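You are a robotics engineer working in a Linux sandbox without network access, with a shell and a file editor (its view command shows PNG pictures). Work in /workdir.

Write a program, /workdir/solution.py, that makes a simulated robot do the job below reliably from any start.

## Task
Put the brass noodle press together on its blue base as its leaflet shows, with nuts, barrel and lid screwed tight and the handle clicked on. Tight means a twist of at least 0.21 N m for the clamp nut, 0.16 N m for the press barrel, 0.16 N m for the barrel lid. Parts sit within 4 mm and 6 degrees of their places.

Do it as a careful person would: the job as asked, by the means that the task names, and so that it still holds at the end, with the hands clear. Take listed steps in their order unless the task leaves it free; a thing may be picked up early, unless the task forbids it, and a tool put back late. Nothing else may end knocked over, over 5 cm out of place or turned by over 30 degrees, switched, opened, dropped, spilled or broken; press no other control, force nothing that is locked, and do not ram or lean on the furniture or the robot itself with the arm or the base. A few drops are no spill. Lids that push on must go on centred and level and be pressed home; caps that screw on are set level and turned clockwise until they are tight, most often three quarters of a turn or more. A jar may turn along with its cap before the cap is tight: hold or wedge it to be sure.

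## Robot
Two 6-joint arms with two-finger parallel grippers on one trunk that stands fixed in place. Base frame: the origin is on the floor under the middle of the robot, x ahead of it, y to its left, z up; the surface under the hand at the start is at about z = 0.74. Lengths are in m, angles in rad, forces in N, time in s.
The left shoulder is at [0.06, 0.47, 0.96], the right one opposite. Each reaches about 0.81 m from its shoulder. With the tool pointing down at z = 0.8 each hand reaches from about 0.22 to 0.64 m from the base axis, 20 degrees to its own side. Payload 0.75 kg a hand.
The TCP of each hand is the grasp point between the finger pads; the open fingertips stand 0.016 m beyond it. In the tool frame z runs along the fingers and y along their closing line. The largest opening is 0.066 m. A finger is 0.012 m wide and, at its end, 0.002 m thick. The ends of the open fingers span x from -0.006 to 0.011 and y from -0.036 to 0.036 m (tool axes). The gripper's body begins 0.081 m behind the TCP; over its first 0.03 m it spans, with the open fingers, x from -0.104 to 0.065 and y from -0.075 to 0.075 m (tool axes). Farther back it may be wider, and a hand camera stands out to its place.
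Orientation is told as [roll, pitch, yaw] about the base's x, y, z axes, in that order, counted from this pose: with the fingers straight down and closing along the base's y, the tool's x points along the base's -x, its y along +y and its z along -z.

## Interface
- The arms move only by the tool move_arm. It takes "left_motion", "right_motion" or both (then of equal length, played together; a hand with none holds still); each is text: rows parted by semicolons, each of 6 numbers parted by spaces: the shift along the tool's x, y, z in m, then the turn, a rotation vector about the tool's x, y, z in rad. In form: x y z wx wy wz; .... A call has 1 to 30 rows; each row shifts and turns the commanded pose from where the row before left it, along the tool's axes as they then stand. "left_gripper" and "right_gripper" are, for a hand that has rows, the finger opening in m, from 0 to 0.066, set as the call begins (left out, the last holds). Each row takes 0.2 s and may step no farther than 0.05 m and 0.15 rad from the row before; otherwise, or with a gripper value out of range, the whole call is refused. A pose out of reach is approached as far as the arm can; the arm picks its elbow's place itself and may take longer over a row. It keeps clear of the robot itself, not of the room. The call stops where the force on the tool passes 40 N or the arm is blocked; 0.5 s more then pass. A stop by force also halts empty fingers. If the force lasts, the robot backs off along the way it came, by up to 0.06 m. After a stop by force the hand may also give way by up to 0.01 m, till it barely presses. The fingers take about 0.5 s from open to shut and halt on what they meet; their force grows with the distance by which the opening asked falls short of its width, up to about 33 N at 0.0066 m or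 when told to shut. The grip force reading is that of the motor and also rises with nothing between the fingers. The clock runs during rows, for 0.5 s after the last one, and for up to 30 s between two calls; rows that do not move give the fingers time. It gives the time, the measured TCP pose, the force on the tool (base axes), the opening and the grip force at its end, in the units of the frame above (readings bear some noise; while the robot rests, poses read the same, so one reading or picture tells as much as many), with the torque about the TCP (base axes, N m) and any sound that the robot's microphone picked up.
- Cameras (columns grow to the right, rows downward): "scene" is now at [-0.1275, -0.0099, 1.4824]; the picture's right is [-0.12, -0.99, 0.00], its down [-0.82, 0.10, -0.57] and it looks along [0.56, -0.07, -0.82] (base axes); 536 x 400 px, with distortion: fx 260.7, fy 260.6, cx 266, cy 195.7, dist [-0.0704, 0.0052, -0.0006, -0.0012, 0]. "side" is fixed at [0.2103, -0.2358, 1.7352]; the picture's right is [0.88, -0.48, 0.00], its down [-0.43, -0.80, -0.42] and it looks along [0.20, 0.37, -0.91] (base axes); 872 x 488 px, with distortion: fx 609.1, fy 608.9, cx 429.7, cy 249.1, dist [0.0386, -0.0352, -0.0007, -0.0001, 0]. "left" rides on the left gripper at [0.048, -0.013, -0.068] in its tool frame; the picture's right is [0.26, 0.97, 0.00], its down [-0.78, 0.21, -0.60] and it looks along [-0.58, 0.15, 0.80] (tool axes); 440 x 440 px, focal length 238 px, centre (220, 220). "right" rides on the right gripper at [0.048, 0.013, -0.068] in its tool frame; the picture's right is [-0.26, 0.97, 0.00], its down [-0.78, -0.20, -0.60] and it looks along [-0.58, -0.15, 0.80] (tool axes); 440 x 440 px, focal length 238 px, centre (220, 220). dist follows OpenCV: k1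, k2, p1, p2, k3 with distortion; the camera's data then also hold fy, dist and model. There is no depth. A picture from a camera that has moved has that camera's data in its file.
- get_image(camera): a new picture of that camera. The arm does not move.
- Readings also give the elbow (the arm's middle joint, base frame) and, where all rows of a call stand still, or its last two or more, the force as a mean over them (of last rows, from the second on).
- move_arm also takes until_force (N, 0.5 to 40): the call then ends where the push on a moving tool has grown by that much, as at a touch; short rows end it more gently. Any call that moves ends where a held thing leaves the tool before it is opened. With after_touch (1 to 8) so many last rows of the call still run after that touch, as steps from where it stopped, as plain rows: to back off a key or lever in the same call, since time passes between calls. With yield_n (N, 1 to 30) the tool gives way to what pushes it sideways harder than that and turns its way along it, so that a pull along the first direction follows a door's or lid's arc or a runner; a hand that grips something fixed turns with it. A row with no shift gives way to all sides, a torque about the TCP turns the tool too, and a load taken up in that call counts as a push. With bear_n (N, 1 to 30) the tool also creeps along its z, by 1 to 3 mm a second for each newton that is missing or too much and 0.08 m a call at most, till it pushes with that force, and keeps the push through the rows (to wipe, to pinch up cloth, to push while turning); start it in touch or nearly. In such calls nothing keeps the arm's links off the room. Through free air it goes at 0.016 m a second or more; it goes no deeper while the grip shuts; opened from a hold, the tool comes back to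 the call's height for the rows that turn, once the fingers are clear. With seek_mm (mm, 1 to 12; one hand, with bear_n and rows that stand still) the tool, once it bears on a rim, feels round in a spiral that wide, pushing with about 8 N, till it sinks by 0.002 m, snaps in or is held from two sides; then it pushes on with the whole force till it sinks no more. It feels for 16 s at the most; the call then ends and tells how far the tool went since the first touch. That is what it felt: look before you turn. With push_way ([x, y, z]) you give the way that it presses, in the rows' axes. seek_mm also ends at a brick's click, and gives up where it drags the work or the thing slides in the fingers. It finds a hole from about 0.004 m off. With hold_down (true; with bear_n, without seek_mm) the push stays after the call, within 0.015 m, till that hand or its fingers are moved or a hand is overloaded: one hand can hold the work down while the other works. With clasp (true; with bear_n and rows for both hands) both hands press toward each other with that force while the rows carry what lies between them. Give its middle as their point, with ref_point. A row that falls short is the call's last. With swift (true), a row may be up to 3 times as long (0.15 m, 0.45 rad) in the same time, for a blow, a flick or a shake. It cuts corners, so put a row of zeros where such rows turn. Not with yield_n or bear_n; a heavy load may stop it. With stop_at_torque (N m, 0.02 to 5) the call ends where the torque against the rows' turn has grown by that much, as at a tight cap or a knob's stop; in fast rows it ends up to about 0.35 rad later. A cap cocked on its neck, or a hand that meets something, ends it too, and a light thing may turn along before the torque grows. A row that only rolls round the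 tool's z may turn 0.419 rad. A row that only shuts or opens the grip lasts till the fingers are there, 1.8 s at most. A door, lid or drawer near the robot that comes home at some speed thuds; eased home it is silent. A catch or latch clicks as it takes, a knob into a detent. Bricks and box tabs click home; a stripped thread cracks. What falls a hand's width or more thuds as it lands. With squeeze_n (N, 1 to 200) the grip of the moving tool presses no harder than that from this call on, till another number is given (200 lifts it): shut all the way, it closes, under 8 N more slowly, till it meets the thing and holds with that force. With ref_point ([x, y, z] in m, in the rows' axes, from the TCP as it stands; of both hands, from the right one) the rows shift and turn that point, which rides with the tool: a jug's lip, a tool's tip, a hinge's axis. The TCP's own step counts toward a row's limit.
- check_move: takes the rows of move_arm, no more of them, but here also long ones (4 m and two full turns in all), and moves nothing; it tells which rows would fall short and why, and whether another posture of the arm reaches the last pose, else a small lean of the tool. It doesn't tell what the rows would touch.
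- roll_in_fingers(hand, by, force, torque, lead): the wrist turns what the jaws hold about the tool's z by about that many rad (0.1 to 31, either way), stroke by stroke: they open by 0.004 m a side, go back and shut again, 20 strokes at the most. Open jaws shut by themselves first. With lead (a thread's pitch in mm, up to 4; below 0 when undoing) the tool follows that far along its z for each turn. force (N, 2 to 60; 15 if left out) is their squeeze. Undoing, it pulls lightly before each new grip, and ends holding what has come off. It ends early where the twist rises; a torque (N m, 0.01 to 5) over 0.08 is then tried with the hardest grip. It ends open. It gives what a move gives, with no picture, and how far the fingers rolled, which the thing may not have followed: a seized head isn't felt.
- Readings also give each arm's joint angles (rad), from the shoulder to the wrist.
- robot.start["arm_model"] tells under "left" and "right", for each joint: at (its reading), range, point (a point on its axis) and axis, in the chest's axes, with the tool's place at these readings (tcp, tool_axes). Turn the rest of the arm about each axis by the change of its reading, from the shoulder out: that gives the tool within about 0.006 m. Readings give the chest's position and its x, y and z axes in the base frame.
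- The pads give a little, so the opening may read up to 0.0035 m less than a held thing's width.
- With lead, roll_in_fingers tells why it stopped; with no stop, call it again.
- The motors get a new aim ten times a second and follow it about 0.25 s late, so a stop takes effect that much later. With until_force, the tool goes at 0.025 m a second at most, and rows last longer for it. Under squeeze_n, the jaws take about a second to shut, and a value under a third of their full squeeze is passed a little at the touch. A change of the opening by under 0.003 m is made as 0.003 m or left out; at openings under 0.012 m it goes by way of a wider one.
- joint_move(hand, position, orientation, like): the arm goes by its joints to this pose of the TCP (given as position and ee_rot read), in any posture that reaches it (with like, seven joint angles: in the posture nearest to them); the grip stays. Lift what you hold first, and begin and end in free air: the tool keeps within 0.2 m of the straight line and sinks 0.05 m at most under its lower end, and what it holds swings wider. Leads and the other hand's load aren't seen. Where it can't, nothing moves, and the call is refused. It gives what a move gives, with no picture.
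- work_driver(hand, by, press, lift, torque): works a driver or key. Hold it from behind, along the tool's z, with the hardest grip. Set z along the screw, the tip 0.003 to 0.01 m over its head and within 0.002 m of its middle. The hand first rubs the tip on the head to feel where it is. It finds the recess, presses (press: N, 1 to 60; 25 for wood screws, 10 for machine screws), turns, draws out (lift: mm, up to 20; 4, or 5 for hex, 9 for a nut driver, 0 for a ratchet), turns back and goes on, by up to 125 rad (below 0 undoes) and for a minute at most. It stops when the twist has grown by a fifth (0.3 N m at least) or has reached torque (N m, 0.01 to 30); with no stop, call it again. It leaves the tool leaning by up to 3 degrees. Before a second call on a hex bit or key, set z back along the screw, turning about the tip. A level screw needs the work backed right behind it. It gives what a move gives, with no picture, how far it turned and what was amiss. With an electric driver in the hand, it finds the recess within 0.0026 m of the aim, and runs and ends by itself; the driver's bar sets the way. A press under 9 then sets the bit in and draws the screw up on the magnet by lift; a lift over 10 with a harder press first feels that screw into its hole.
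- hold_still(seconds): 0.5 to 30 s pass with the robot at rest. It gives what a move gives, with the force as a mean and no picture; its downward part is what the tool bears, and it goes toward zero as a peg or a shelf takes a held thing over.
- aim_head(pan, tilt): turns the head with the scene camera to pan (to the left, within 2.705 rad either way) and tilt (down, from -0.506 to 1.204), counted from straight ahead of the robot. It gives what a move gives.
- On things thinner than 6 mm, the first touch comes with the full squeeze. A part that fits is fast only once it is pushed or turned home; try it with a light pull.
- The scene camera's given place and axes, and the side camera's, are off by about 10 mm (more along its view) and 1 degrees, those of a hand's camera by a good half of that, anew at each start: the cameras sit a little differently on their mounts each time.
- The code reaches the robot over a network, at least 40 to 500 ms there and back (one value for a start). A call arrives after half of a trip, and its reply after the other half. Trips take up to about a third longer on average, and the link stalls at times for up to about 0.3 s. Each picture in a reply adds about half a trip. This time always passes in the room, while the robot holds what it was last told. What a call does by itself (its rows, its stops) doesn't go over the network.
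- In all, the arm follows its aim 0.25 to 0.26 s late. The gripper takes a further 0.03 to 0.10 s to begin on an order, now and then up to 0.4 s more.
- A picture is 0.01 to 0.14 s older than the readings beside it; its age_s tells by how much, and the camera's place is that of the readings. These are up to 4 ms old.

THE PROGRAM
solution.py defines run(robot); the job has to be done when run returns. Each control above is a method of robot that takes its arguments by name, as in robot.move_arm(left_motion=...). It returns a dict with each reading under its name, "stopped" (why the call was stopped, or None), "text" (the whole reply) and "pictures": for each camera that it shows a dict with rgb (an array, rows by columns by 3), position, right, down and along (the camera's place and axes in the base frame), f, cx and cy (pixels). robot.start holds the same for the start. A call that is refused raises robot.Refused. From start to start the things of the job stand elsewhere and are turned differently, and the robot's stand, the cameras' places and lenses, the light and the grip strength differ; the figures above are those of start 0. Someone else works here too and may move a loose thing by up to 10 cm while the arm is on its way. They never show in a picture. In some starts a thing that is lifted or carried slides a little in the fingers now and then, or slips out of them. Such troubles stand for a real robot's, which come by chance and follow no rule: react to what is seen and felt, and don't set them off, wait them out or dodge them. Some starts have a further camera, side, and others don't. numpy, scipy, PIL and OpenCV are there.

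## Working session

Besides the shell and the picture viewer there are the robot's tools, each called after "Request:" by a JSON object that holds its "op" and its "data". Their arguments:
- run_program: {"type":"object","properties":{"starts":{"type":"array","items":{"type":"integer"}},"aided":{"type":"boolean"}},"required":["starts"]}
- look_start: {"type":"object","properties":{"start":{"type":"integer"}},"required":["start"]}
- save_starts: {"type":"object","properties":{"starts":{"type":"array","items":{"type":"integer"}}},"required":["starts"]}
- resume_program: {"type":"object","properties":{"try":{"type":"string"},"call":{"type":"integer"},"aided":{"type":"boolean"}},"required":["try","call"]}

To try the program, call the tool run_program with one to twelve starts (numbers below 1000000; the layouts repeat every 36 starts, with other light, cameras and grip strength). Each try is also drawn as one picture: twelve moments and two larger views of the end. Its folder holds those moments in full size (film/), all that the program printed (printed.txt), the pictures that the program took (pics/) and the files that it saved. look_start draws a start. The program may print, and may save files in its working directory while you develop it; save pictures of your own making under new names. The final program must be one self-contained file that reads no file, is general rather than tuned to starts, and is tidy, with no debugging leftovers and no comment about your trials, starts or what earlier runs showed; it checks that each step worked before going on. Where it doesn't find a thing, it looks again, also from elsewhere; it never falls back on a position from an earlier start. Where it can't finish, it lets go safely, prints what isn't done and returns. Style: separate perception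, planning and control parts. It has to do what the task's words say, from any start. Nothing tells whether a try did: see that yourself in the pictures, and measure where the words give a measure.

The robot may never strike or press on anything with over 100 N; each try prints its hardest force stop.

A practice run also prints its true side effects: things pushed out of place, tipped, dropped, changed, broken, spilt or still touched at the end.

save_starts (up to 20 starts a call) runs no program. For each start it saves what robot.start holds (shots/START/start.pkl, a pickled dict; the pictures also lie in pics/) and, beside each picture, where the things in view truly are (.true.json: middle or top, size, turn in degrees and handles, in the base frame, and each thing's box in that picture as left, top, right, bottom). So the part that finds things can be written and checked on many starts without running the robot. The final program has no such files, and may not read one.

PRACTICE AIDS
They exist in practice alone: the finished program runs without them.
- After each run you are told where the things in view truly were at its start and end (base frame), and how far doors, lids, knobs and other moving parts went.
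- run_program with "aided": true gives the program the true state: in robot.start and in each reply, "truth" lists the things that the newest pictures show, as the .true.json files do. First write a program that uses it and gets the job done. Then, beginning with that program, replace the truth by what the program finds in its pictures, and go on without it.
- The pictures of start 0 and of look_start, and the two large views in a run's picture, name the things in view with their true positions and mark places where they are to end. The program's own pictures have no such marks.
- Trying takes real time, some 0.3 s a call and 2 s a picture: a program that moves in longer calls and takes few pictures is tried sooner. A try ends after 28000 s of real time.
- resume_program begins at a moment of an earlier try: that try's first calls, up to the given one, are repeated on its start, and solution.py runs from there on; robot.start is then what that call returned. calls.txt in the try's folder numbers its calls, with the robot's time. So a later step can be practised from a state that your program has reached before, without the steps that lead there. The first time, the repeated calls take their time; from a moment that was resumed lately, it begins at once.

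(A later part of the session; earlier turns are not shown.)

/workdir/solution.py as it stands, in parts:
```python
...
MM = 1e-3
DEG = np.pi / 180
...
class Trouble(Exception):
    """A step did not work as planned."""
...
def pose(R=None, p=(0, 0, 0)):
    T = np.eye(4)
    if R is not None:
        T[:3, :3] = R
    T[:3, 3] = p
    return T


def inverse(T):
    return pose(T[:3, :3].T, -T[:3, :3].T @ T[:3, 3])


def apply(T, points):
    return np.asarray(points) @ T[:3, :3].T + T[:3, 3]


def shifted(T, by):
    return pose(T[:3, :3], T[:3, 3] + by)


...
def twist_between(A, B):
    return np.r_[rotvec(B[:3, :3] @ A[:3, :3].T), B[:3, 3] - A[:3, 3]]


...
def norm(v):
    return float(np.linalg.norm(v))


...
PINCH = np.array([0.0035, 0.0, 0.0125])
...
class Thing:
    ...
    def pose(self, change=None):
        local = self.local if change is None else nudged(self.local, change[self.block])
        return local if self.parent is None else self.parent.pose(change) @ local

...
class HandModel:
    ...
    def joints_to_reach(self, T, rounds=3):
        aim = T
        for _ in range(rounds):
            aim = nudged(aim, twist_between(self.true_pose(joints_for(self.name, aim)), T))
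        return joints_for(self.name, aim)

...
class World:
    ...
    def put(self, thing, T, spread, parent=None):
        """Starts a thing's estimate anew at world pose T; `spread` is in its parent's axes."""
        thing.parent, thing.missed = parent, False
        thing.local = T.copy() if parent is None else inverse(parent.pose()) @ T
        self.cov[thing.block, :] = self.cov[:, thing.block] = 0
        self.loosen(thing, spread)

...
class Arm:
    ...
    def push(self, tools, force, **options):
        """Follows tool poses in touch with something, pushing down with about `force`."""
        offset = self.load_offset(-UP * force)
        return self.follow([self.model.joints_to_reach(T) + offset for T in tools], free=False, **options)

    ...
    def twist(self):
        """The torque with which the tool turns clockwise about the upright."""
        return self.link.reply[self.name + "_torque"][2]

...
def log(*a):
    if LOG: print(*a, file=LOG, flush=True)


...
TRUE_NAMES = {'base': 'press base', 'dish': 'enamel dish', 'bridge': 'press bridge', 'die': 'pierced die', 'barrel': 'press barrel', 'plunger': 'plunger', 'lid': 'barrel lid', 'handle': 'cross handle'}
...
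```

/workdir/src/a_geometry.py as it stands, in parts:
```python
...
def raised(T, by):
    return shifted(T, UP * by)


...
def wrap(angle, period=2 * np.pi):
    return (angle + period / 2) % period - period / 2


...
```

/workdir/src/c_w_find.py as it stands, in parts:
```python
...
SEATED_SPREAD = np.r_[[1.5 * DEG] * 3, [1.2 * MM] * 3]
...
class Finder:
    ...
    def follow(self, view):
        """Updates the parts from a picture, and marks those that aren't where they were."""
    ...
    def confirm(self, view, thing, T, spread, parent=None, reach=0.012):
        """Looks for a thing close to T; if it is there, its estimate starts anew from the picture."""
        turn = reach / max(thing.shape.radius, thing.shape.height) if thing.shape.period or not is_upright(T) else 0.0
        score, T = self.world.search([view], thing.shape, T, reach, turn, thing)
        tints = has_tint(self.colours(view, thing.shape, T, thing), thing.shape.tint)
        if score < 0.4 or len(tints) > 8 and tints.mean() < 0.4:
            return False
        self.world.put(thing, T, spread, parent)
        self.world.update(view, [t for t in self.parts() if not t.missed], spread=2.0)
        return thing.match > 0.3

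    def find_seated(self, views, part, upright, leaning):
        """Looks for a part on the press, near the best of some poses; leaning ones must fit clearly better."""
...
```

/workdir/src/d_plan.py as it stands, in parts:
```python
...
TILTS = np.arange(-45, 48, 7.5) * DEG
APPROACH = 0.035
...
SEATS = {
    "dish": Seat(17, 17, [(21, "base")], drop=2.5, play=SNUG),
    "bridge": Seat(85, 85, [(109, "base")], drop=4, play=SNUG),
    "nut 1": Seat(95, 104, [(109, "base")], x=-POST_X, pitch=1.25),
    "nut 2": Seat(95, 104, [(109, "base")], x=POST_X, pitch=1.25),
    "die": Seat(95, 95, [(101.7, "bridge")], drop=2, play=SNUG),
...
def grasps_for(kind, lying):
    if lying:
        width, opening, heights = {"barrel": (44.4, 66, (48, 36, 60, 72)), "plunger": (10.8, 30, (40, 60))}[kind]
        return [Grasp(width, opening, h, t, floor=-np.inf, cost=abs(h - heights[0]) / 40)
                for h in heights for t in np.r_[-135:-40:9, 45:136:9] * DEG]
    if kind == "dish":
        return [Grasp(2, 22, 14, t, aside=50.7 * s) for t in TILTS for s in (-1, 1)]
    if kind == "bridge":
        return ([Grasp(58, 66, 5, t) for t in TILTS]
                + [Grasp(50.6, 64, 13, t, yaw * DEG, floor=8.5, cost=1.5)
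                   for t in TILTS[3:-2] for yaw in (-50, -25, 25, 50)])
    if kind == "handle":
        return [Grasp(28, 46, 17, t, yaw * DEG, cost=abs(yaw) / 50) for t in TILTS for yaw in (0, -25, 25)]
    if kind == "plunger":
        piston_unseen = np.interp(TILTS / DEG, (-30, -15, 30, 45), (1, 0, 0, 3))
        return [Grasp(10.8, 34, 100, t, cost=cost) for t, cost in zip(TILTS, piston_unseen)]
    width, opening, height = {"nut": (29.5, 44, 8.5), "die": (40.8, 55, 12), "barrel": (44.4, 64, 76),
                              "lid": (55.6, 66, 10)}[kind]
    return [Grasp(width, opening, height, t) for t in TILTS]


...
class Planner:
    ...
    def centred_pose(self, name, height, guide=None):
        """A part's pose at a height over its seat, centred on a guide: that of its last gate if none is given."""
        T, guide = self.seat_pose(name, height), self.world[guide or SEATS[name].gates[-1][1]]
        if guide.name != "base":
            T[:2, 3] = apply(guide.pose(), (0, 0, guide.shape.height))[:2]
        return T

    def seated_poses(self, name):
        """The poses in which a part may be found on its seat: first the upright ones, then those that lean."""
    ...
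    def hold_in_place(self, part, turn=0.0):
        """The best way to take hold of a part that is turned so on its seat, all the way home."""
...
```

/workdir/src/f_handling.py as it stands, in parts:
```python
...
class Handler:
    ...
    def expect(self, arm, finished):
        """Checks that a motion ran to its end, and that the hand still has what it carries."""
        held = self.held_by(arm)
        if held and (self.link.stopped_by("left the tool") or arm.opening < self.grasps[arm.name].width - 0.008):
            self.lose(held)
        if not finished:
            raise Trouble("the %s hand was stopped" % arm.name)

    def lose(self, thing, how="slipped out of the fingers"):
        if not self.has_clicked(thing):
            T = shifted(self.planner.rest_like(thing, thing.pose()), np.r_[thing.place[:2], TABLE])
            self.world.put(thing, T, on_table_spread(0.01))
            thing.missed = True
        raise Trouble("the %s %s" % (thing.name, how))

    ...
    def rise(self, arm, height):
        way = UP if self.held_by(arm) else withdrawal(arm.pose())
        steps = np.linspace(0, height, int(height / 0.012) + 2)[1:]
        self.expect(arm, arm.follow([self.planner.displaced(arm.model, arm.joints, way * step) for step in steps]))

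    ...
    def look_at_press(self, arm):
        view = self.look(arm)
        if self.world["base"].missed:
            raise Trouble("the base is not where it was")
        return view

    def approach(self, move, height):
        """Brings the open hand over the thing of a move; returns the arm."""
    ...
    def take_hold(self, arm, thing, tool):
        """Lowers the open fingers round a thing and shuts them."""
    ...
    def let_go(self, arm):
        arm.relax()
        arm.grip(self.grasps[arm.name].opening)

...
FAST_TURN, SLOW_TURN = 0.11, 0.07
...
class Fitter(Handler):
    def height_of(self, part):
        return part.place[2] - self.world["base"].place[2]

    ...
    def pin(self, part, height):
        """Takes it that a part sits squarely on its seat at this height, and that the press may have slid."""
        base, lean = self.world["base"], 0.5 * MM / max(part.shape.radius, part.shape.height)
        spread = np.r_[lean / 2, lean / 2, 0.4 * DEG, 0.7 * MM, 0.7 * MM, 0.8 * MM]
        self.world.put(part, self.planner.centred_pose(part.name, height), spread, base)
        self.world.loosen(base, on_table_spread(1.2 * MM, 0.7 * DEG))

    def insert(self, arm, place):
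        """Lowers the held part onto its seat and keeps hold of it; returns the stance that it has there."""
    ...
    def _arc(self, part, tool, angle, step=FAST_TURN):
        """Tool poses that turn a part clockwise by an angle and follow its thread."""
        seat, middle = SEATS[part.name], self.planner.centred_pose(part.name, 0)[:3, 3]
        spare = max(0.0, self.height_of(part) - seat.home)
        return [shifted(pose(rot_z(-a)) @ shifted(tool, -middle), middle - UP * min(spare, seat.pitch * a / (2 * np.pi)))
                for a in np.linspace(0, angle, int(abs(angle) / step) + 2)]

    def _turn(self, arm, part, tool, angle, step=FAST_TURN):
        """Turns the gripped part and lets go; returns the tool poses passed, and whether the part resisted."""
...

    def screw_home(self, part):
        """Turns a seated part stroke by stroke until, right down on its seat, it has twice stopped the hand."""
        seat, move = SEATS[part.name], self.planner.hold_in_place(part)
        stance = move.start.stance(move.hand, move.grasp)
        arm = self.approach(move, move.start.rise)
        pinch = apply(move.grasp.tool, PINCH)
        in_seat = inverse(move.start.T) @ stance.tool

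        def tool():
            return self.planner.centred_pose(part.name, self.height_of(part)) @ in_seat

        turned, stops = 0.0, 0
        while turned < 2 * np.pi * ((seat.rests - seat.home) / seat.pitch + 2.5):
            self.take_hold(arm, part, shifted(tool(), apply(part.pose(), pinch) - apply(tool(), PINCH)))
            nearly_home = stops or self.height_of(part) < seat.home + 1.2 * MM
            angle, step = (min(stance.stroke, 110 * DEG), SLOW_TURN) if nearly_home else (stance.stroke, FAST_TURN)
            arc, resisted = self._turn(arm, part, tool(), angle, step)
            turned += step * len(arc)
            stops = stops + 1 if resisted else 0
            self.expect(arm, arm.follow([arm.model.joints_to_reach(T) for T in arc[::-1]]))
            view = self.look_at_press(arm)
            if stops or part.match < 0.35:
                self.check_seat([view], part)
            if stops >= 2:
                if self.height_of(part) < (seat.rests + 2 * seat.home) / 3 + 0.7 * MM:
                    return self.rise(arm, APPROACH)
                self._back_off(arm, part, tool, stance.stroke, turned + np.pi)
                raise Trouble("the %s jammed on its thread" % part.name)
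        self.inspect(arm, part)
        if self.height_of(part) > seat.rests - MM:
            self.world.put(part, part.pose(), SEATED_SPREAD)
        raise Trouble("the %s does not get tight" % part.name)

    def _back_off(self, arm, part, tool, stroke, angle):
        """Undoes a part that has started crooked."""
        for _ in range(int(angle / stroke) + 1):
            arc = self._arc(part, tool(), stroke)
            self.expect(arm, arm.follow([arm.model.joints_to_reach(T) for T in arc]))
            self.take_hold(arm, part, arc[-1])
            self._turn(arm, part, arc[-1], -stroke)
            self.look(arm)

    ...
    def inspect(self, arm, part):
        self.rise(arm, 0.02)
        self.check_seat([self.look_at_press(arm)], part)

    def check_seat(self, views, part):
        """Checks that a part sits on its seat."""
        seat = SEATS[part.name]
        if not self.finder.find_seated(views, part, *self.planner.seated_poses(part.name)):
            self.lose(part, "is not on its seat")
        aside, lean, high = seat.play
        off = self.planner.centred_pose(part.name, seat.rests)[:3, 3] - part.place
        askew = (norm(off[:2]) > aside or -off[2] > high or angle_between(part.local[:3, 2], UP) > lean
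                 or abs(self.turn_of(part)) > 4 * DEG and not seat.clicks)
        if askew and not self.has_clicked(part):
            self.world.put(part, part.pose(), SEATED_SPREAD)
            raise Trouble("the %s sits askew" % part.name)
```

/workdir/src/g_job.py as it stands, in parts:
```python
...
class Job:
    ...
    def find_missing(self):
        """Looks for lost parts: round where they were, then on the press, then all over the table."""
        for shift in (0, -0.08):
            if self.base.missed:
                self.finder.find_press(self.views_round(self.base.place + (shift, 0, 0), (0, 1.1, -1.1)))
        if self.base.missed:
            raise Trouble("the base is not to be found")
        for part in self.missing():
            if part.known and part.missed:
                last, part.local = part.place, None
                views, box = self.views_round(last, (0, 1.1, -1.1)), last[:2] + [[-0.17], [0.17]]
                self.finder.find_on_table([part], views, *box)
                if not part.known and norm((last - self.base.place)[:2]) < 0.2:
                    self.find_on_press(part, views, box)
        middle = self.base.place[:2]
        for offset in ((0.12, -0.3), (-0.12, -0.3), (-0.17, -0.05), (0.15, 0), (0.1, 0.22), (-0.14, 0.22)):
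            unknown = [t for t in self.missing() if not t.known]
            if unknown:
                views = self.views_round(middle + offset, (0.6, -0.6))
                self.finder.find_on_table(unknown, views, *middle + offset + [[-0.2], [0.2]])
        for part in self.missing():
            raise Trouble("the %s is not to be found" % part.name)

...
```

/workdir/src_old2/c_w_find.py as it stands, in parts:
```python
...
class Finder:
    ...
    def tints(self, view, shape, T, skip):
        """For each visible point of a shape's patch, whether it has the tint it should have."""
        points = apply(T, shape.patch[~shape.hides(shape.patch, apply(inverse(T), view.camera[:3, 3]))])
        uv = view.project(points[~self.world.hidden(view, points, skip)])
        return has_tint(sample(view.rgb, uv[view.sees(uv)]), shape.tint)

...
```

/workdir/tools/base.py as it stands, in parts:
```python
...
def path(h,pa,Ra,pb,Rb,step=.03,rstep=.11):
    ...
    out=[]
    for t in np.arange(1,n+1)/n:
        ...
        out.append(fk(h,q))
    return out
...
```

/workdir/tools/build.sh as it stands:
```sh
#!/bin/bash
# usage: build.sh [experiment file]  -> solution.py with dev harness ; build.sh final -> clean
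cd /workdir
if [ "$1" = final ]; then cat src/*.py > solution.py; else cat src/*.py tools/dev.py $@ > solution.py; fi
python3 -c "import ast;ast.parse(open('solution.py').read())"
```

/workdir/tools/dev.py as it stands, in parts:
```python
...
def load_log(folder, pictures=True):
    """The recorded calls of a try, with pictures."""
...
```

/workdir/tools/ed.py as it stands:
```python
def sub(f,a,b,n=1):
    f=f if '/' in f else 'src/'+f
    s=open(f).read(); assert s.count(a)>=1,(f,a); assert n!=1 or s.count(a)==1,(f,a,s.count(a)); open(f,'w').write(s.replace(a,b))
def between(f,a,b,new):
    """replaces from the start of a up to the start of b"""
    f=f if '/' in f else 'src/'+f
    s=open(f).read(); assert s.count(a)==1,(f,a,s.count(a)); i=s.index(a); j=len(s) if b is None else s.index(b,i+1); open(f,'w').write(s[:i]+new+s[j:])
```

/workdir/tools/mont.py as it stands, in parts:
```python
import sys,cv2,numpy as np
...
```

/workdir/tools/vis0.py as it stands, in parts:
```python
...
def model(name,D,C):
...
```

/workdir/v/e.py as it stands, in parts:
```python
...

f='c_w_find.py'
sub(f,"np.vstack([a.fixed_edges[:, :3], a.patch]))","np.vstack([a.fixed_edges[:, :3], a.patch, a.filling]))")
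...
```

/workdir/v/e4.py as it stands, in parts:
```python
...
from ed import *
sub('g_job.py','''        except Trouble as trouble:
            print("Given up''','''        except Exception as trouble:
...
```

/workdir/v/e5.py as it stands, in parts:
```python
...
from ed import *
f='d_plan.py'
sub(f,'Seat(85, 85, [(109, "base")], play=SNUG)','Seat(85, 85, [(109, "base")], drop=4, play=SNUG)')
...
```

```bash
cd /workdir && grep -h -B1 "RESISTED" runs/023*/dev.txt | grep let_go | sed 's/.* M//' | sort -n | tr '\n' ' '; echo; grep -h -B1 "turned [0-9]* $" runs/023*/dev.txt | grep let_go | sed 's/.* M//' | sort -n | sed -n '1,6p;$p' | tr '\n' ' ';  grep -h -B1 "turned [0-9]* $" runs/023*/dev.txt | grep let_go | sed 's/.* M//' | sort -n | tail -12 | tr '\n' ' '; echo; sed -n '/^467 .*look/,/^5[0-9][0-9] .*screw_home/p' runs/023_start87/dev.txt | grep -v "^ *after\|let_go" | head -36 | cut -c1-190; python3 tools/mont.py v/m.png 3 1.0 runs/023_start87/ov0467.jpg runs/023_start87/ov0477.jpg runs/023_start87/ov0479.jpg runs/023_start83/ov0455.jpg runs/023_start83/ov0459.jpg runs/023_start75/ov0523.jpg 2>&1 | tail -1; ls runs/023_start75/ov05[12]*
```

```text
-0.59 -0.53 -0.52 -0.50 -0.50 -0.50 -0.49 -0.49 -0.47 -0.45 -0.45 -0.45 -0.45 -0.44 -0.43 -0.43 -0.43 -0.43 -0.43 -0.43 -0.43 -0.43 -0.43 -0.42 -0.42 -0.42 -0.42 -0.41 -0.41 -0.41 -0.41 -0.40 -0.39 -0.39 -0.39 -0.39 -0.39 -0.38 -0.38 -0.36 -0.36 -0.36 -0.35 -0.35 -0.34 -0.34 -0.33 -0.33 -0.33 -0.33 -0.32 -0.31 -0.31 -0.30 -0.30 -0.30 -0.29 -0.29 -0.26 -0.26 -0.26 -0.25 -0.25 -0.25 -0.25 -0.25 -0.24 -0.23 -0.23 -0.21 -0.20 -0.19 -0.18 -0.18 -0.17 -0.16 -0.15 -0.15 -0.15 -0.14 -0.14 -0.09 -0.09 -0.04 0.01 0.01 
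0.03 0.06 0.06 0.07 0.07 0.07 0.45 0.20 0.20 0.20 0.20 0.21 0.22 0.24 0.26 0.35 0.37 0.39 0.45 
467        look l 0.1deg 0.4mm ba*0.65(3.0mm 0.8deg) li:0.75
467 t1138  insert left 
   !! [468] heard: thud
   !! [468] stopped in row 8 (left hand): the held thing left the tool; the commanded pose is now the measured one
468    TROUBLE in insert the barrel slipped out of the fingers w0.0 F[ 0 -1  1] M0.11
468   TROUBLE in fit the barrel slipped out of the fingers 
468 t1142 clear_hands 
471 t1147 fit barrel 
471 t1147  find_missing 
475        look r 0.1deg 0.6mm ba:0.53 di:0.67 br:0.56 nu1:0.40 nu2:0.58 di:0.67 pl:0.52
477        look r 0.2deg 1.3mm ba:0.73 di:0.63 br:0.58 nu1:0.30 pl:0.46 ha:0.41
479        look r 0.3deg 1.7mm ba:0.52 di:0.77 br:0.66 pl:0.72 li:0.64 ha:0.50
479 t1171   find_on_press barrel 
479 t1171    check_seat barrel 
479      TROUBLE in check_seat the barrel sits askew 
479     TROUBLE in find_on_press the barrel sits askew 
479    TROUBLE in find_missing the barrel sits askew 
479   TROUBLE in fit the barrel sits askew 
479 t1171 clear_hands 
480 t1177 fit barrel 
480 t1177  find_missing 
480 t1177  pick move(barrel left c2.2 tilt22 ->seat) 
480 t1177   approach move(barrel left c2.2 tilt22 ->seat) 0.035 
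485        look l 0.1deg 0.7mm ba:0.82 br:0.76 nu1:0.64 ba!MISSED0.17
485     TROUBLE in approach the barrel is not where it was 
485    TROUBLE in pick the barrel is not where it was 
485   TROUBLE in fit the barrel is not where it was 
485 t1193 clear_hands 
486 t1196 review_press 
488        look l 0.1deg 0.4mm ba:0.63 di:0.71 br:0.80 nu1:0.54 nu2:0.41 ba!MISSED0.17
490        look l 0.3deg 1.6mm ba:0.76 di:0.55 br:0.69 nu2:0.42 ba!MISSED0.17
490 t1202 fit barrel 
490 t1202  find_missing 
492        look l 0.2deg 0.5mm ba:0.64 di:0.61 br:0.72 nu1:0.62 nu2:0.59 di:0.68 pl:0.74
494        look l 0.2deg 0.9mm ba:0.73 di:0.54 br:0.68 nu1:0.64 nu2:0.45 di:0.62 pl:0.64 li:0.80 ha:0.69
496        look l 0.2deg 1.0mm ba:0.60 di:0.75 br:0.70 nu1:0.59 nu2:0.47 di:0.64
AttributeError: 'NoneType' object has no attribute 'shape'
runs/023_start75/ov0511.jpg
runs/023_start75/ov0521.jpg
```

```bash
cd /workdir && ls -t exp | tr '\n' ' '; ls runs | tr '\n' ' '; grep -l "stop_at_torque" exp/* ; grep -rn "FIRM_READING\|def twist" src_old1 src_old2 | head; python3 - <<'EOF'
import glob,sys
exec(''.join(open(f).read() for f in sorted(glob.glob('/workdir/src/*.py')))+open('/workdir/tools/dev.py').read())
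start,calls=load_log('runs/023_start89',False)
for i in (200,201,202,203):
    n,k,r=calls[i]; print(i+1,[l for l in r['text'].split('\n') if l.startswith(('left_torque','left_joint','stopped','time','left_ee','left_contact'))])
EOF
```

```text
full.py tiny.py body.py s1.py e6.py common.py e5.py e4.py e3.py e2.py e1.py 002_start1 004_start2 005_start2 006_start2 007_start2 007_start20 007_start6 008_start21 009_start22 010_start17 011_start21 012_start21 013_start21 014_start16 014_start20 014_start27 015_start37 015_start38 015_start39 015_start41 015_start43 015_start47 015_start50 015_start54 015_start58 015_start60 015_start62 015_start71 016_start16 016_start20 016_start21 017_start16 017_start3 018_start16 018_start2 018_start20 018_start21 019_start108 019_start109 019_start116 019_start118 019_start122 019_start126 019_start143 019_start2 020_start116 020_start118 020_start122 020_start126 020_start143 021_start126 022_start143 022_start73 022_start75 022_start77 023_start75 023_start79 023_start81 023_start83 023_start84 023_start85 023_start87 023_start89 023_start91 023_start95 exp/common.py
exp/e4.py
src_old1/a_geometry.py:71:def twist_between(A, B):
src_old2/a_geometry.py:89:def twist_between(A, B):
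src_old2/f_handling.py:157:FIRM_READING = 0.45
src_old2/f_handling.py:231:        resisted = self.link.stopped_by("torque") or finished and angle > 0 and arm.twist() > FIRM_READING
src_old2/e_control.py:141:    def twist(self):
201 ['time_s: 561.1', 'left_ee_rot: [-0.016, 0.056, 1.546]', 'left_contact_force: [3.7, -8.0, 0.2]', 'left_torque: [0.08, 0.33, 0.01]', 'left_joint angles: [1.204, 0.663, 0.0, 1.265, 0.007, 1.155, 2.747]']
202 ['time_s: 564.7', 'left_ee_rot: [-0.035, 0.04, 1.155]', 'left_contact_force: [2.5, -3.1, 0.9]', 'left_torque: [0.11, 0.03, -0.5]', 'left_joint angles: [1.203, 0.67, 0.0, 1.253, 0.005, 1.164, 2.358]', 'stopped in row 8 (left hand): the torque grew by the amount asked; the commanded pose is now the measured one']
203 ['time_s: 565.8', 'left_ee_rot: [-0.035, 0.041, 1.161]', 'left_contact_force: [1.6, -2.9, 0.9]', 'left_torque: [0.14, 0.05, -0.37]', 'left_joint angles: [1.204, 0.67, 0.0, 1.255, 0.005, 1.164, 2.363]']
204 ['time_s: 567.6', 'left_ee_rot: [-0.035, 0.042, 1.166]', 'left_contact_force: [1.4, -2.8, 1.1]', 'left_torque: [0.12, 0.02, -0.11]', 'left_joint angles: [1.204, 0.668, 0.0, 1.255, 0.005, 1.162, 2.367]']
```

```bash
cd /workdir && python3 tools/mont.py v/m.png 3 1.0 runs/023_start87/ov0475.jpg runs/023_start87/ov0477.jpg runs/023_start87/ov0479.jpg runs/023_start87/ov0496.jpg runs/023_start83/ov0455.jpg runs/023_start83/ov0459.jpg; grep -n "things" runs/023_start87/dev.txt | tail -2 | cut -c1-420; sed -n '/fit plunger/,/TROUBLE in fit/p' runs/023_start83/dev.txt | head -34 | cut -c1-150 | grep -v "_works_down left"
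```

```text
177:      things base [0.487 0.051 0.794]; dish [0.487 0.051 0.771]; bridge [0.487 0.051 0.833]; nut 1 [ 0.488 -0.025  0.842]; nut 2 [0.291 0.003 0.747]; die [0.367 0.047 0.748]; barrel [ 0.518 -0.285  0.767]L; plunger [ 0.326 -0.079  0.803]; lid [ 0.337 -0.255  0.749]; handle [ 0.259 -0.215  0.754]; leaflet [ 0.711 -0.032  0.873]; stand [ 0.431 -0.433  0.812] cpu 3
338:      things base [0.486 0.052 0.794]; dish [0.487 0.052 0.771]; bridge [0.486 0.052 0.834]; nut 1 [ 0.488 -0.026  0.842]; nut 2 [0.486 0.131 0.842]; die [0.485 0.052 0.843]; barrel [0.358 0.041 0.767]L; plunger [ 0.326 -0.079  0.803]; lid [ 0.337 -0.255  0.749]; handle [ 0.259 -0.215  0.754]; leaflet [ 0.711 -0.032  0.873]; stand [ 0.431 -0.433  0.812] cpu 3
412 t1060 fit plunger 
412 t1060  find_missing 
412 t1060  pick move(plunger left c4.2 tilt38 ->seat) 
412 t1060   approach move(plunger left c4.2 tilt38 ->seat) 0.035 
414        look l 0.3deg 0.7mm pl:0.62 li:0.80 ha:0.69
423        look l 0.0deg 0.7mm pl*0.68 li:0.80 ha:0.68
423 t1076  insert left 
426        look l 0.1deg 0.2mm ba:0.73 br:0.83 nu2:0.55 ba:0.68 pl*0.61 ha:0.61
426 t1089   _pass_gate left plunger 0.192 
430        look l 0.1deg 0.5mm ba:0.76 br:0.84 nu2:0.54 ba:0.63 pl*0.68 ha:0.59
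434        look l 0.1deg 0.3mm ba:0.72 br:0.84 nu2:0.52 ba:0.62 pl*0.41 ha:0.58
      after _works_down w10.8 F[ 4 -8  9] M-0.03 plunger[ -2.1   2.3 192.8] lean[1.  0.1] False ()
437        look l 0.0deg 0.5mm ba:0.76 br:0.85 nu2:0.52 ba:0.68 pl*0.46 ha:0.62
441        look l 0.1deg 0.3mm ba:0.78 br:0.84 nu2:0.55 ba:0.47 pl*0.34 ha:0.59
      after _works_down w10.8 F[  6 -10   8] M0.12 plunger[  0.4   0.3 192.6] lean[ 0.8 -0.4] False (1, 2)
449        look l 0.0deg 0.4mm ba:0.78 br:0.84 nu2:0.56 ba:0.50 pl*0.35 ha:0.60
453        look l 0.0deg 0.2mm ba:0.77 br:0.84 nu2:0.53 ba:0.14 pl*0.37 ha:0.62
      after _works_down w10.8 F[ 4 -8 11] M0.04 plunger[ -1.3  -0.3 194.1] lean[1.1 0.7] False ()
455        look l 0.1deg 0.3mm ba:0.79 br:0.84 nu2:0.51 ba:0.18 pl*0.35 ha:0.62
459        look l 0.0deg 0.4mm ba:0.79 br:0.84 nu2:0.55 ba:0.05 pl*0.38 ha:0.60
      after _works_down w10.4 F[ 5 -9  9] M0.07 plunger[ -1.2  -1.7 194.9] lean[ 1.  -0.2] False (2, 3, 4)
465     TROUBLE in _pass_gate the plunger does not go onto its seat w10.4 F[ 5 -9  9] M0.07 plunger[ -1.2  -1.7 194.9] lean[ 1.  -0.2]
465    TROUBLE in insert the plunger does not go onto its seat w10.4 F[ 5 -9  9] M0.07 plunger[ -1.2  -1.7 194.9] lean[ 1.  -0.2]
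465   TROUBLE in fit the plunger does not go onto its seat 
478 t1172 fit plunger 
478 t1172  find_missing 
478 t1172  pick move(plunger left c0.1 tilt8 ->seat) 
478 t1172   approach move(plunger left c0.1 tilt8 ->seat) 0.035 
480        look l 0.1deg 0.5mm ba:0.74 di:0.74 br:0.74 nu1:0.66 ba:0.71 pl:0.60 li:0.75 ha:0.62
485        look l 0.0deg 0.4mm ba:0.76 di:0.77 br:0.73 ba:0.61 pl*0.55 ha:0.55
```

View /workdir/v/m.png

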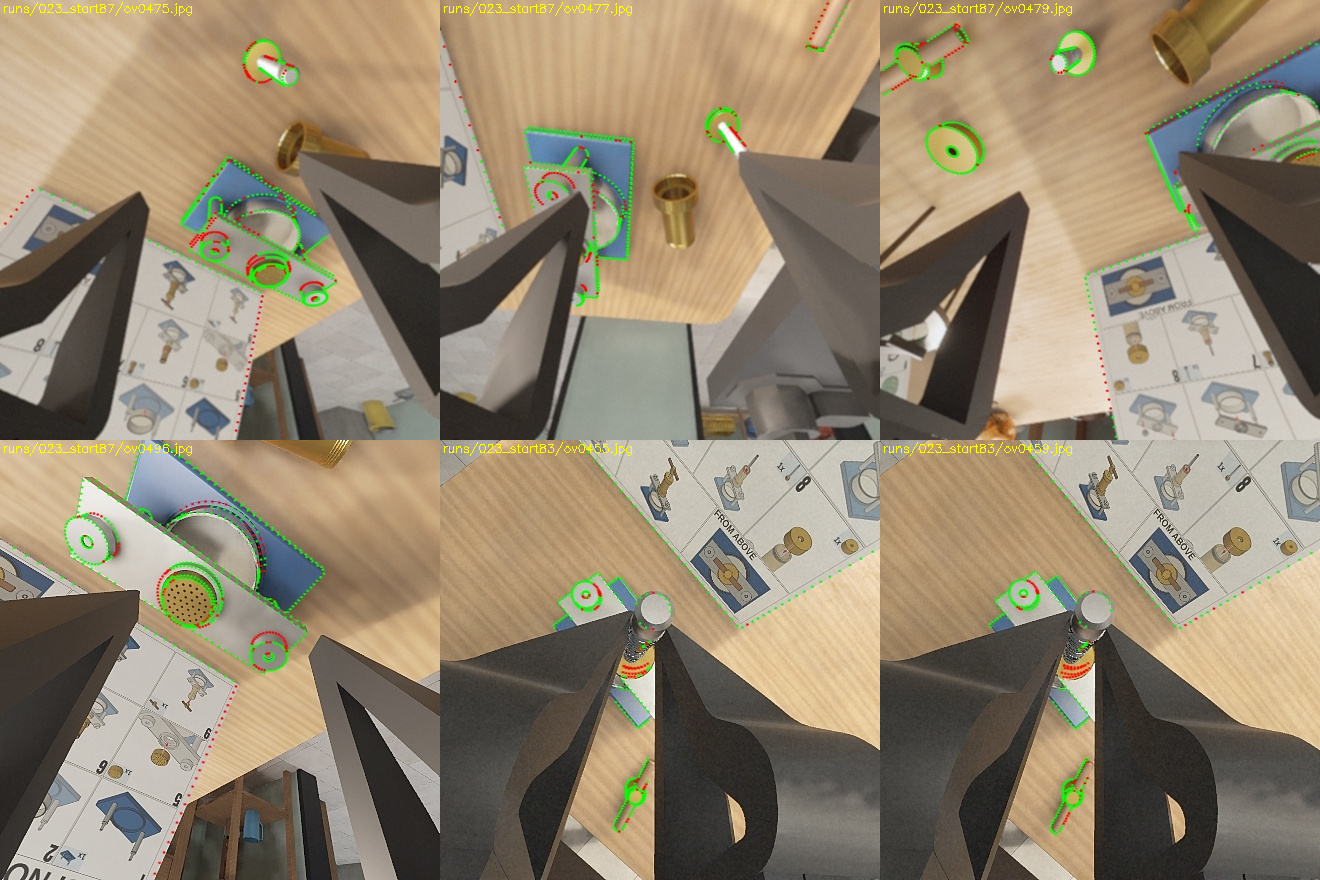

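```bash
cd /workdir && cat > v/e6.py <<'EOF'
import sys; sys.path.insert(0,'tools')
from ed import *
sub('c_w_find.py','''        if score < 0.4 or len(tints) > 8 and tints.mean() < 0.4:
''','''        if score < (0.55 if len(tints) > 8 and tints.mean() < 0.4 else 0.4):
''')
sub('d_plan.py','np.interp(TILTS / DEG, (-30, -15, 30, 45), (1, 0, 0, 3))','np.interp(TILTS / DEG, (-30, -15, 22, 30, 45), (1, 0, 0, 1, 7))')
sub('g_job.py','last[:2] + [[-0.17], [0.17]]','last[:2] + [[-0.24], [0.24]]')
f='f_handling.py'
between(f,'''    def screw_home(self''','''    def _back_off(''','''    def screw_home(self, part):
        """Turns a seated part stroke by stroke until, right down on its seat, it has twice stopped the hand."""
        seat, move = SEATS[part.name], self.planner.hold_in_place(part)
        stance = move.start.stance(move.hand, move.grasp)
        arm = self.approach(move, move.start.rise)
        pinch = apply(move.grasp.tool, PINCH)
        in_seat = inverse(move.start.T) @ stance.tool

        def tool():
            return self.planner.centred_pose(part.name, self.height_of(part)) @ in_seat

        turned, stops = 0.0, []
        while turned < 2 * np.pi * ((seat.rests - seat.home) / seat.pitch + 2.5):
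            longest, step = np.inf, FAST_TURN
            if any(stops) or self.height_of(part) < seat.home + 1.2 * MM:
                longest, step = 50 * DEG if any(stops) else 110 * DEG, SLOW_TURN
            self._take_seated(arm, part, shifted(tool(), apply(part.pose(), pinch) - apply(tool(), PINCH)))
            arc, resisted = self._turn(arm, part, tool(), min(stance.stroke, longest), step)
            turned, stops = turned + step * len(arc), stops[-2:] + [resisted]
            self.expect(arm, arm.follow([arm.model.joints_to_reach(T) for T in arc[::-1]]))
            view = self.look_at_press(arm)
            if resisted or part.match < 0.35:
                self.check_seat([view], part, felt=True)
            if sum(stops) >= 2:
                if self.height_of(part) < (seat.rests + 2 * seat.home) / 3 + 0.7 * MM:
                    return self.rise(arm, APPROACH)
                self._back_off(arm, part, tool, stance.stroke, turned + np.pi)
                raise Trouble("the %s jammed on its thread" % part.name)
        self.inspect(arm, part)
        if self.height_of(part) > seat.rests - MM:
            self.world.put(part, part.pose(), SEATED_SPREAD)
        raise Trouble("the %s does not get tight" % part.name)

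    def _take_seated(self, arm, part, tool):
        """Takes hold of a part on its seat; if the fingers miss it, it is to be looked for anew."""
        try:
            self.take_hold(arm, part, tool)
        except Trouble:
            self.lose(part, "is not to be felt on its seat")

''')
sub(f,'''    def check_seat(self, views, part):
        """Checks that a part sits on its seat."""
        seat = SEATS[part.name]
        if not self.finder.find_seated(views, part, *self.planner.seated_poses(part.name)):
            self.lose(part, "is not on its seat")
''','''    def check_seat(self, views, part, felt=False):
        """Checks that a part sits on its seat; one that the fingers have just felt there may be too faint to see."""
        seat, height = SEATS[part.name], self.height_of(part)
        if not self.finder.find_seated(views, part, *self.planner.seated_poses(part.name)):
            if not felt:
                self.lose(part, "is not on its seat")
            self.pin(part, height)
''')
EOF
python3 v/e6.py
cat > exp/tight.py <<'EOF'
def measure_tight(job, r):
    F = job.fitter; inner = F.screw_home
    def truth_yaw(arm, part):
        rep = r.get_image(camera=arm.name); out = []
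        for name in ({'nut': 'clamp nut'}.get(part.kind) or TRUE_NAMES[part.kind], 'press barrel' if part.kind == 'lid' else 'press bridge'):
            c = [t for t in rep.get('truth', []) if t['name'] == name]
            out.append(min(c, key=lambda t: norm(np.array(t['centre']) - part.place))['yaw'] if c else np.nan)
        return out
    def g(part):
        inner(part)
        move = job.planner.hold_in_place(part); arm = F.approach(move, move.start.rise)
        y0 = truth_yaw(arm, part)
        F.take_hold(arm, part, part.pose() @ move.grasp.tool); T = arm.pose(); s = 'TIGHT %s w%.1f y0 %s:' % (part.name, arm.opening / MM, y0)
        for i in range(1, 16):
            A = F._arc(part, T, i * 0.012)[-1]; arm.push([A, A, A], 2); y = truth_yaw(arm, part)
            s += ' [%.1f %.2f %.1f %.1f]' % (twist_between(T, arm.pose())[2] / DEG, arm.twist(), y[0] - y0[0], y[1] - y0[1])
            if arm.twist() > 0.62: break
        log(s); F.let_go(arm); F.rise(arm, APPROACH)
    F.screw_home = g
_trace = trace
def trace(job, r): _trace(job, r); measure_tight(job, r)
EOF
tools/build.sh exp/full.py exp/tight.py; tail -22 solution.py | head -3
```

```text
    LOG = open('dev.txt', 'w'); r = DevRobot(robot, *REPLAY); job = Job(r); trace(job, r); job.run(); log('END', r.n, r.last['time_s'], 'cpu', _time.process_time())
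def measure_tight(job, r):
    F = job.fitter; inner = F.screw_home
```

Request:
{"op": "run_program", "data": {"starts": [89,91], "aided": true}}

```text
start 89: the program ran to its end; ended at 1572 s after 656 calls; force stops 0; side effects: none; picture: runs/024_start89/film.png
truly, at the start (base frame, m): press base middle [0.331, -0.003, 0.794], turned 8.0 degrees; enamel dish middle [0.435, 0.199, 0.755], turned 173.0 degrees; press bridge middle [0.315, 0.249, 0.748], turned -90.0 degrees; pierced die middle [0.465, -0.248, 0.748], turned -87.0 degrees; plunger middle [0.516, 0.037, 0.803], turned 44.0 degrees; clamp nut middle [0.223, 0.177, 0.747], turned -167.0 degrees; clamp nut middle [0.445, -0.159, 0.747], turned 90.0 degrees; press barrel middle [0.561, -0.222, 0.767], turned -150.0 degrees; barrel lid middle [0.382, -0.127, 0.749], turned 10.0 degrees; cross handle middle [0.274, -0.198, 0.754], turned 6.0 degrees; flame spreader middle [0.275, -0.365, 0.754], turned -90.0 degrees; pot stand middle [0.435, -0.43, 0.811], turned -90.0 degrees; press leaflet middle [0.673, 0.073, 0.873], turned -88.0 degrees; filler cap middle [0.275, -0.45, 0.748], turned 90.0 degrees
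truly, at the end (base frame, m): press base middle [0.33, -0.003, 0.794], turned 8.0 degrees; enamel dish middle [0.331, -0.002, 0.772], turned 164.0 degrees; press bridge middle [0.33, -0.002, 0.833], turned 8.0 degrees; pierced die middle [0.33, -0.002, 0.843], turned -138.0 degrees; plunger middle [0.33, -0.001, 0.914], turned 20.0 degrees; clamp nut middle [0.408, 0.008, 0.842], turned 30.0 degrees; clamp nut middle [0.253, -0.013, 0.842], turned -97.0 degrees; press barrel middle [0.33, -0.002, 0.884], turned 158.0 degrees; barrel lid middle [0.33, -0.002, 0.93], turned 87.0 degrees; cross handle middle [0.33, -0.001, 0.979], turned -172.0 degrees; pot stand middle [0.435, -0.43, 0.811], turned -90.0 degrees; filler cap middle [0.275, -0.45, 0.748], turned 90.0 degrees; flame spreader middle [0.275, -0.365, 0.754], turned -90.0 degrees; wick knob middle [0.275, -0.525, 0.749], turned 90.0 degrees
The press is put together.

start 91: the program ran to its end; ended at 1524 s after 850 calls; force stops 0; side effects: none; picture: runs/024_start91/film.png
truly, at the start (base frame, m): press base middle [0.511, -0.027, 0.794], turned -81.0 degrees; enamel dish middle [0.634, 0.221, 0.755], turned -178.0 degrees; press bridge middle [0.46, 0.216, 0.748], turned 161.0 degrees; pierced die middle [0.385, -0.108, 0.748], turned -178.0 degrees; plunger middle [0.693, -0.309, 0.803], turned -39.0 degrees; clamp nut middle [0.386, -0.027, 0.747], turned -87.0 degrees; clamp nut middle [0.407, -0.203, 0.747], turned 106.0 degrees; press barrel middle [0.577, -0.208, 0.767], turned -16.0 degrees; barrel lid middle [0.497, -0.315, 0.749], turned 147.0 degrees; cross handle middle [0.411, -0.296, 0.754], turned -106.0 degrees; flame spreader middle [0.425, -0.415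, 0.754], turned -90.0 degrees; pot stand middle [0.585, -0.48, 0.811], turned -90.0 degrees; filler cap middle [0.425, -0.5, 0.748], turned 90.0 degrees
truly, at the end (base frame, m): press base middle [0.511, -0.028, 0.794], turned -81.0 degrees; enamel dish middle [0.512, -0.028, 0.772], turned 128.0 degrees; press bridge middle [0.51, -0.027, 0.833], turned -81.0 degrees; pierced die middle [0.51, -0.027, 0.843], turned -9.0 degrees; plunger middle [0.511, -0.027, 0.914], turned 44.0 degrees; clamp nut middle [0.499, 0.049, 0.842], turned -56.0 degrees; clamp nut middle [0.523, -0.105, 0.842], turned 89.0 degrees; press barrel middle [0.51, -0.027, 0.884], turned 165.0 degrees; barrel lid middle [0.51, -0.027, 0.93], turned -35.0 degrees; cross handle middle [0.511, -0.027, 0.979], turned 99.0 degrees; pot stand middle [0.585, -0.48, 0.811], turned -90.0 degrees; flame spreader middle [0.425, -0.415, 0.754], turned -90.0 degrees; filler cap middle [0.425, -0.5, 0.748], turned 90.0 degrees; wick knob middle [0.425, -0.575, 0.749], turned 90.0 degrees
Once more, since the barrel sits askew.
The press is put together.
```

```bash
cd /workdir; grep -h TIGHT runs/024*/dev.txt | cut -c1-420; for s in 89 91; do echo -n "$s: "; grep "turned\|fit " runs/024_start$s/dev.txt | grep -v TROUBLE | sed 's/.*fit \(...\).*/| \1/; s/ *turned //; s/ RESISTED/R/' | tr '\n' ' ' | sed 's/| dis | bri//; s/| die//; s/| plu//' | cut -c1-420; echo; done; grep -B8 -A1 "TROUBLE in check" runs/024_start91/dev.txt | cut -c1-170
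```

```text
TIGHT nut 1 w28.7 y0 [-95.0, 8.0]: [-0.1 0.13 0.0 0.0] [-0.5 0.39 0.0 0.0] [-1.1 0.38 0.0 0.0] [-1.7 0.47 -1.0 0.0] [-2.2 0.51 -1.0 0.0] [-3.3 0.43 -1.0 0.0] [-3.9 0.42 -1.0 0.0] [-4.6 0.39 -2.0 0.0] [-4.9 0.43 -2.0 0.0] [-6.3 0.35 -2.0 0.0] [-6.9 0.41 -2.0 0.0] [-7.7 0.34 -2.0 0.0] [-8.2 0.20 -2.0 0.0] [-8.9 0.37 -3.0 0.0] [-9.8 0.36 -3.0 0.0]
TIGHT nut 2 w28.4 y0 [29.0, 8.0]: [-0.1 0.11 0.0 0.0] [-1.0 0.13 0.0 0.0] [-1.9 -0.10 0.0 0.0] [-2.6 -0.06 0.0 0.0] [-3.2 0.10 0.0 0.0] [-3.9 0.04 0.0 0.0] [-4.7 -0.02 0.0 0.0] [-5.0 0.00 0.0 0.0] [-5.8 0.05 0.0 0.0] [-7.0 -0.04 0.0 0.0] [-7.6 -0.05 0.0 0.0] [-8.1 -0.04 1.0 0.0] [-8.8 -0.05 1.0 0.0] [-9.4 0.02 1.0 0.0] [-9.6 0.12 1.0 0.0]
TIGHT barrel w44.1 y0 [158.0, 8.0]: [-0.2 0.25 0.0 0.0] [-0.9 0.23 0.0 0.0] [-1.5 0.44 0.0 0.0] [-2.3 0.27 0.0 0.0] [-2.9 0.32 0.0 0.0] [-3.7 0.38 0.0 0.0] [-4.1 0.34 0.0 0.0] [-5.2 0.36 0.0 0.0] [-5.8 0.20 0.0 0.0] [-6.5 0.24 0.0 0.0] [-7.3 0.20 0.0 0.0] [-8.1 0.25 0.0 0.0] [-8.7 0.13 0.0 0.0] [-9.3 0.12 0.0 0.0] [-10.0 0.10 0.0 0.0]
TIGHT lid w54.8 y0 [87.0, 158.0]: [0.0 0.55 0.0 0.0] [-0.1 0.75 0.0 0.0]
TIGHT nut 1 w28.5 y0 [90.0, -81.0]: [-0.2 0.19 0.0 0.0] [-0.5 0.34 0.0 0.0] [-0.9 0.46 0.0 0.0] [-1.9 0.43 0.0 0.0] [-2.6 0.47 -1.0 0.0] [-3.3 0.39 -1.0 0.0] [-3.9 0.43 -1.0 0.0] [-4.8 0.11 -1.0 0.0] [-5.4 0.38 -1.0 0.0] [-6.0 0.29 -1.0 0.0] [-6.6 0.40 -1.0 0.0] [-7.6 0.16 -2.0 0.0] [-8.4 0.31 -2.0 0.0] [-8.7 0.31 -2.0 0.0] [-9.4 0.34 -2.0 0.0]
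TIGHT nut 2 w28.1 y0 [-49.0, -81.0]: [-0.4 0.23 -1.0 0.0] [-0.6 0.38 -1.0 0.0] [-1.4 0.49 -1.0 0.0] [-2.1 0.43 -1.0 0.0] [-2.8 0.38 -1.0 0.0] [-3.4 0.31 -2.0 0.0] [-4.2 0.24 -2.0 0.0] [-5.0 0.35 -3.0 0.0] [-5.8 0.25 -3.0 0.0] [-6.2 0.33 -4.0 0.0] [-7.2 0.33 -5.0 0.0] [-7.5 0.19 -5.0 0.0] [-8.3 0.31 -5.0 0.0] [-9.1 0.42 -6.0 0.0] [-9.7 0.43 -7.0 0.0]
TIGHT barrel w43.8 y0 [165.0, -81.0]: [-0.4 0.15 0.0 0.0] [-1.0 0.18 0.0 0.0] [-1.8 0.32 0.0 0.0] [-2.6 -0.26 1.0 0.0] [-3.0 0.25 0.0 0.0] [-4.1 0.16 0.0 0.0] [-4.6 0.16 0.0 0.0] [-5.1 0.09 0.0 0.0] [-5.9 0.11 0.0 0.0] [-6.5 -0.17 1.0 0.0] [-6.9 0.20 0.0 0.0] [-7.9 -0.06 0.0 0.0] [-8.1 0.55 0.0 0.0] [-8.7 0.54 0.0 0.0] [-9.4 0.68 0.0 0.0]
TIGHT lid w55.5 y0 [-35.0, 165.0]: [-0.3 0.31 0.0 0.0] [-0.8 0.54 0.0 0.0] [-1.5 0.61 0.0 0.0] [-2.0 0.61 0.0 0.0] [-2.5 0.61 0.0 0.0] [-3.5 0.10 0.0 0.0] [-4.1 0.52 0.0 0.0] [-5.0 0.41 0.0 0.0] [-5.5 0.59 0.0 0.0] [-5.7 0.65 0.0 0.0]
89:  | nut 330  330  330  330  330  330  110  110  31R 4R | nut 190  320  320  320  320  320  320  102R 12R  | bar 320  320  106R 15R  | lid 150  320  251R 23R | han 

91:  | nut 140  140  140  140  140  140  140  140  140  140  140  140  140  140  140  110  27R 35R | nut 120  120  120  120  120  120  120  120  120  120  120  120  120  120  120  120  110  110  35R 4R  | bar 90  | bar 100  120  120  120  120  110  35R 12R  | lid 90  110  110  110  110  110  71R 8R | han 

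      after _works_down w42.7 F[-4 -3  2] M0.08 barrel[ -4.5   0.9 101.4] lean[1.1 0.2] True (1, 2, 3, 4)
      after insert w42.7 F[-4 -3  2] M0.08
557 t1058  _turn right barrel 1.571 
558 t1062   let_go right w42.7 F[-10 -14  -5] M0.11
      turned 90 
560 t1064  inspect right barrel 
562        look r 0.1deg 0.6mm br:0.74 nu1:0.63 ba:0.22 pl:0.68
562 t1065   check_seat barrel 
562     TROUBLE in check_seat the barrel sits askew 
562    TROUBLE in inspect the barrel sits askew w63.7 F[ 0  1 -4] M-0.06 barrel[  1.3   7.5 100.3] lean[5.4 6.7]
```

```bash
cd /workdir && cat > exp/tight.py <<'EOF'
def measure_tight(job, r):
    F = job.fitter; inner = F.screw_home
    def truth_yaw(arm, part):
        rep = r.get_image(camera=arm.name); out = []
        for name in ({'nut': 'clamp nut'}.get(part.kind) or TRUE_NAMES[part.kind], 'press barrel' if part.kind == 'lid' else 'press bridge'):
            c = [t for t in rep.get('truth', []) if t['name'] == name]
            out.append(min(c, key=lambda t: norm(np.array(t['centre']) - part.place))['yaw'] if c else np.nan)
        return out[0] - out[1]
    def g(part):
        inner(part)
        move = job.planner.hold_in_place(part); st = move.start.stance(move.hand, move.grasp); arm = F.approach(move, move.start.rise)
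        y0 = truth_yaw(arm, part); T0 = part.pose() @ move.grasp.tool
        for extra in range(0, 70, 12):
            T = F._arc(part, T0, (80 + extra) * DEG)[-1]
            arm.follow([arm.model.joints_to_reach(raised(X, 0.004)) for X in F._arc(part, arm.pose(), -twist_between(arm.pose(), T)[2])][1:-1] + [arm.model.joints_to_reach(T)])
            F.take_hold(arm, part, T)
            if part.kind != 'nut' or arm.opening < 0.0274: break
            F.let_go(arm)
        T = arm.pose(); s = 'TIGHT %s w%.1f:' % (part.name, arm.opening / MM); last = 0
        for a in list(range(-6, -73, -6)) + list(range(-68, 21, 4)):
            if a == -68: s += '\n   CW'
            arm.push([F._arc(part, T, x * DEG)[-1] for x in np.linspace(last, a, 4)[1:]], 2); last = a
            y = wrap(truth_yaw(arm, part) - y0, 360); s += ' %.0f/%.0f/%.2f' % (twist_between(T, arm.pose())[2] / DEG, y, arm.twist())
            if arm.twist() > 0.7 or arm.opening < 0.02: break
        log(s); F.let_go(arm); F.rise(arm, APPROACH)
        inner(part); log('   again', wrap(truth_yaw(arm, part) - y0, 360))
    F.screw_home = g
_trace = trace
def trace(job, r): _trace(job, r); measure_tight(job, r)
EOF
tools/build.sh exp/full.py exp/tight.py
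```

```text
(no output)
```

Request:
{"op": "run_program", "data": {"starts": [89], "aided": true}}

```text
start 89: the program ran to its end; ended at 1995 s after 977 calls; force stops 0; side effects: none; picture: runs/025_start89/film.png
truly, at the start (base frame, m): press base middle [0.331, -0.003, 0.794], turned 8.0 degrees; enamel dish middle [0.435, 0.199, 0.755], turned 173.0 degrees; press bridge middle [0.315, 0.249, 0.748], turned -90.0 degrees; pierced die middle [0.465, -0.248, 0.748], turned -87.0 degrees; plunger middle [0.516, 0.037, 0.803], turned 44.0 degrees; clamp nut middle [0.223, 0.177, 0.747], turned -167.0 degrees; clamp nut middle [0.445, -0.159, 0.747], turned 90.0 degrees; press barrel middle [0.561, -0.222, 0.767], turned -150.0 degrees; barrel lid middle [0.382, -0.127, 0.749], turned 10.0 degrees; cross handle middle [0.274, -0.198, 0.754], turned 6.0 degrees; flame spreader middle [0.275, -0.365, 0.754], turned -90.0 degrees; pot stand middle [0.435, -0.43, 0.811], turned -90.0 degrees; press leaflet middle [0.673, 0.073, 0.873], turned -88.0 degrees; filler cap middle [0.275, -0.45, 0.748], turned 90.0 degrees
truly, at the end (base frame, m): press base middle [0.331, -0.003, 0.794], turned 8.0 degrees; enamel dish middle [0.331, -0.002, 0.772], turned 164.0 degrees; press bridge middle [0.33, -0.002, 0.833], turned 8.0 degrees; pierced die middle [0.33, -0.002, 0.843], turned -139.0 degrees; plunger middle [0.329, -0.002, 0.914], turned 21.0 degrees; clamp nut middle [0.253, -0.014, 0.842], turned 84.0 degrees; clamp nut middle [0.408, 0.008, 0.842], turned 171.0 degrees; press barrel middle [0.33, -0.002, 0.884], turned 23.0 degrees; barrel lid middle [0.33, -0.002, 0.93], turned 79.0 degrees; cross handle middle [0.329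, -0.002, 0.979], turned -172.0 degrees; pot stand middle [0.435, -0.43, 0.811], turned -90.0 degrees; filler cap middle [0.275, -0.45, 0.748], turned 90.0 degrees; flame spreader middle [0.275, -0.365, 0.754], turned -90.0 degrees; wick knob middle [0.275, -0.525, 0.749], turned 90.0 degrees
The press is put together.
```

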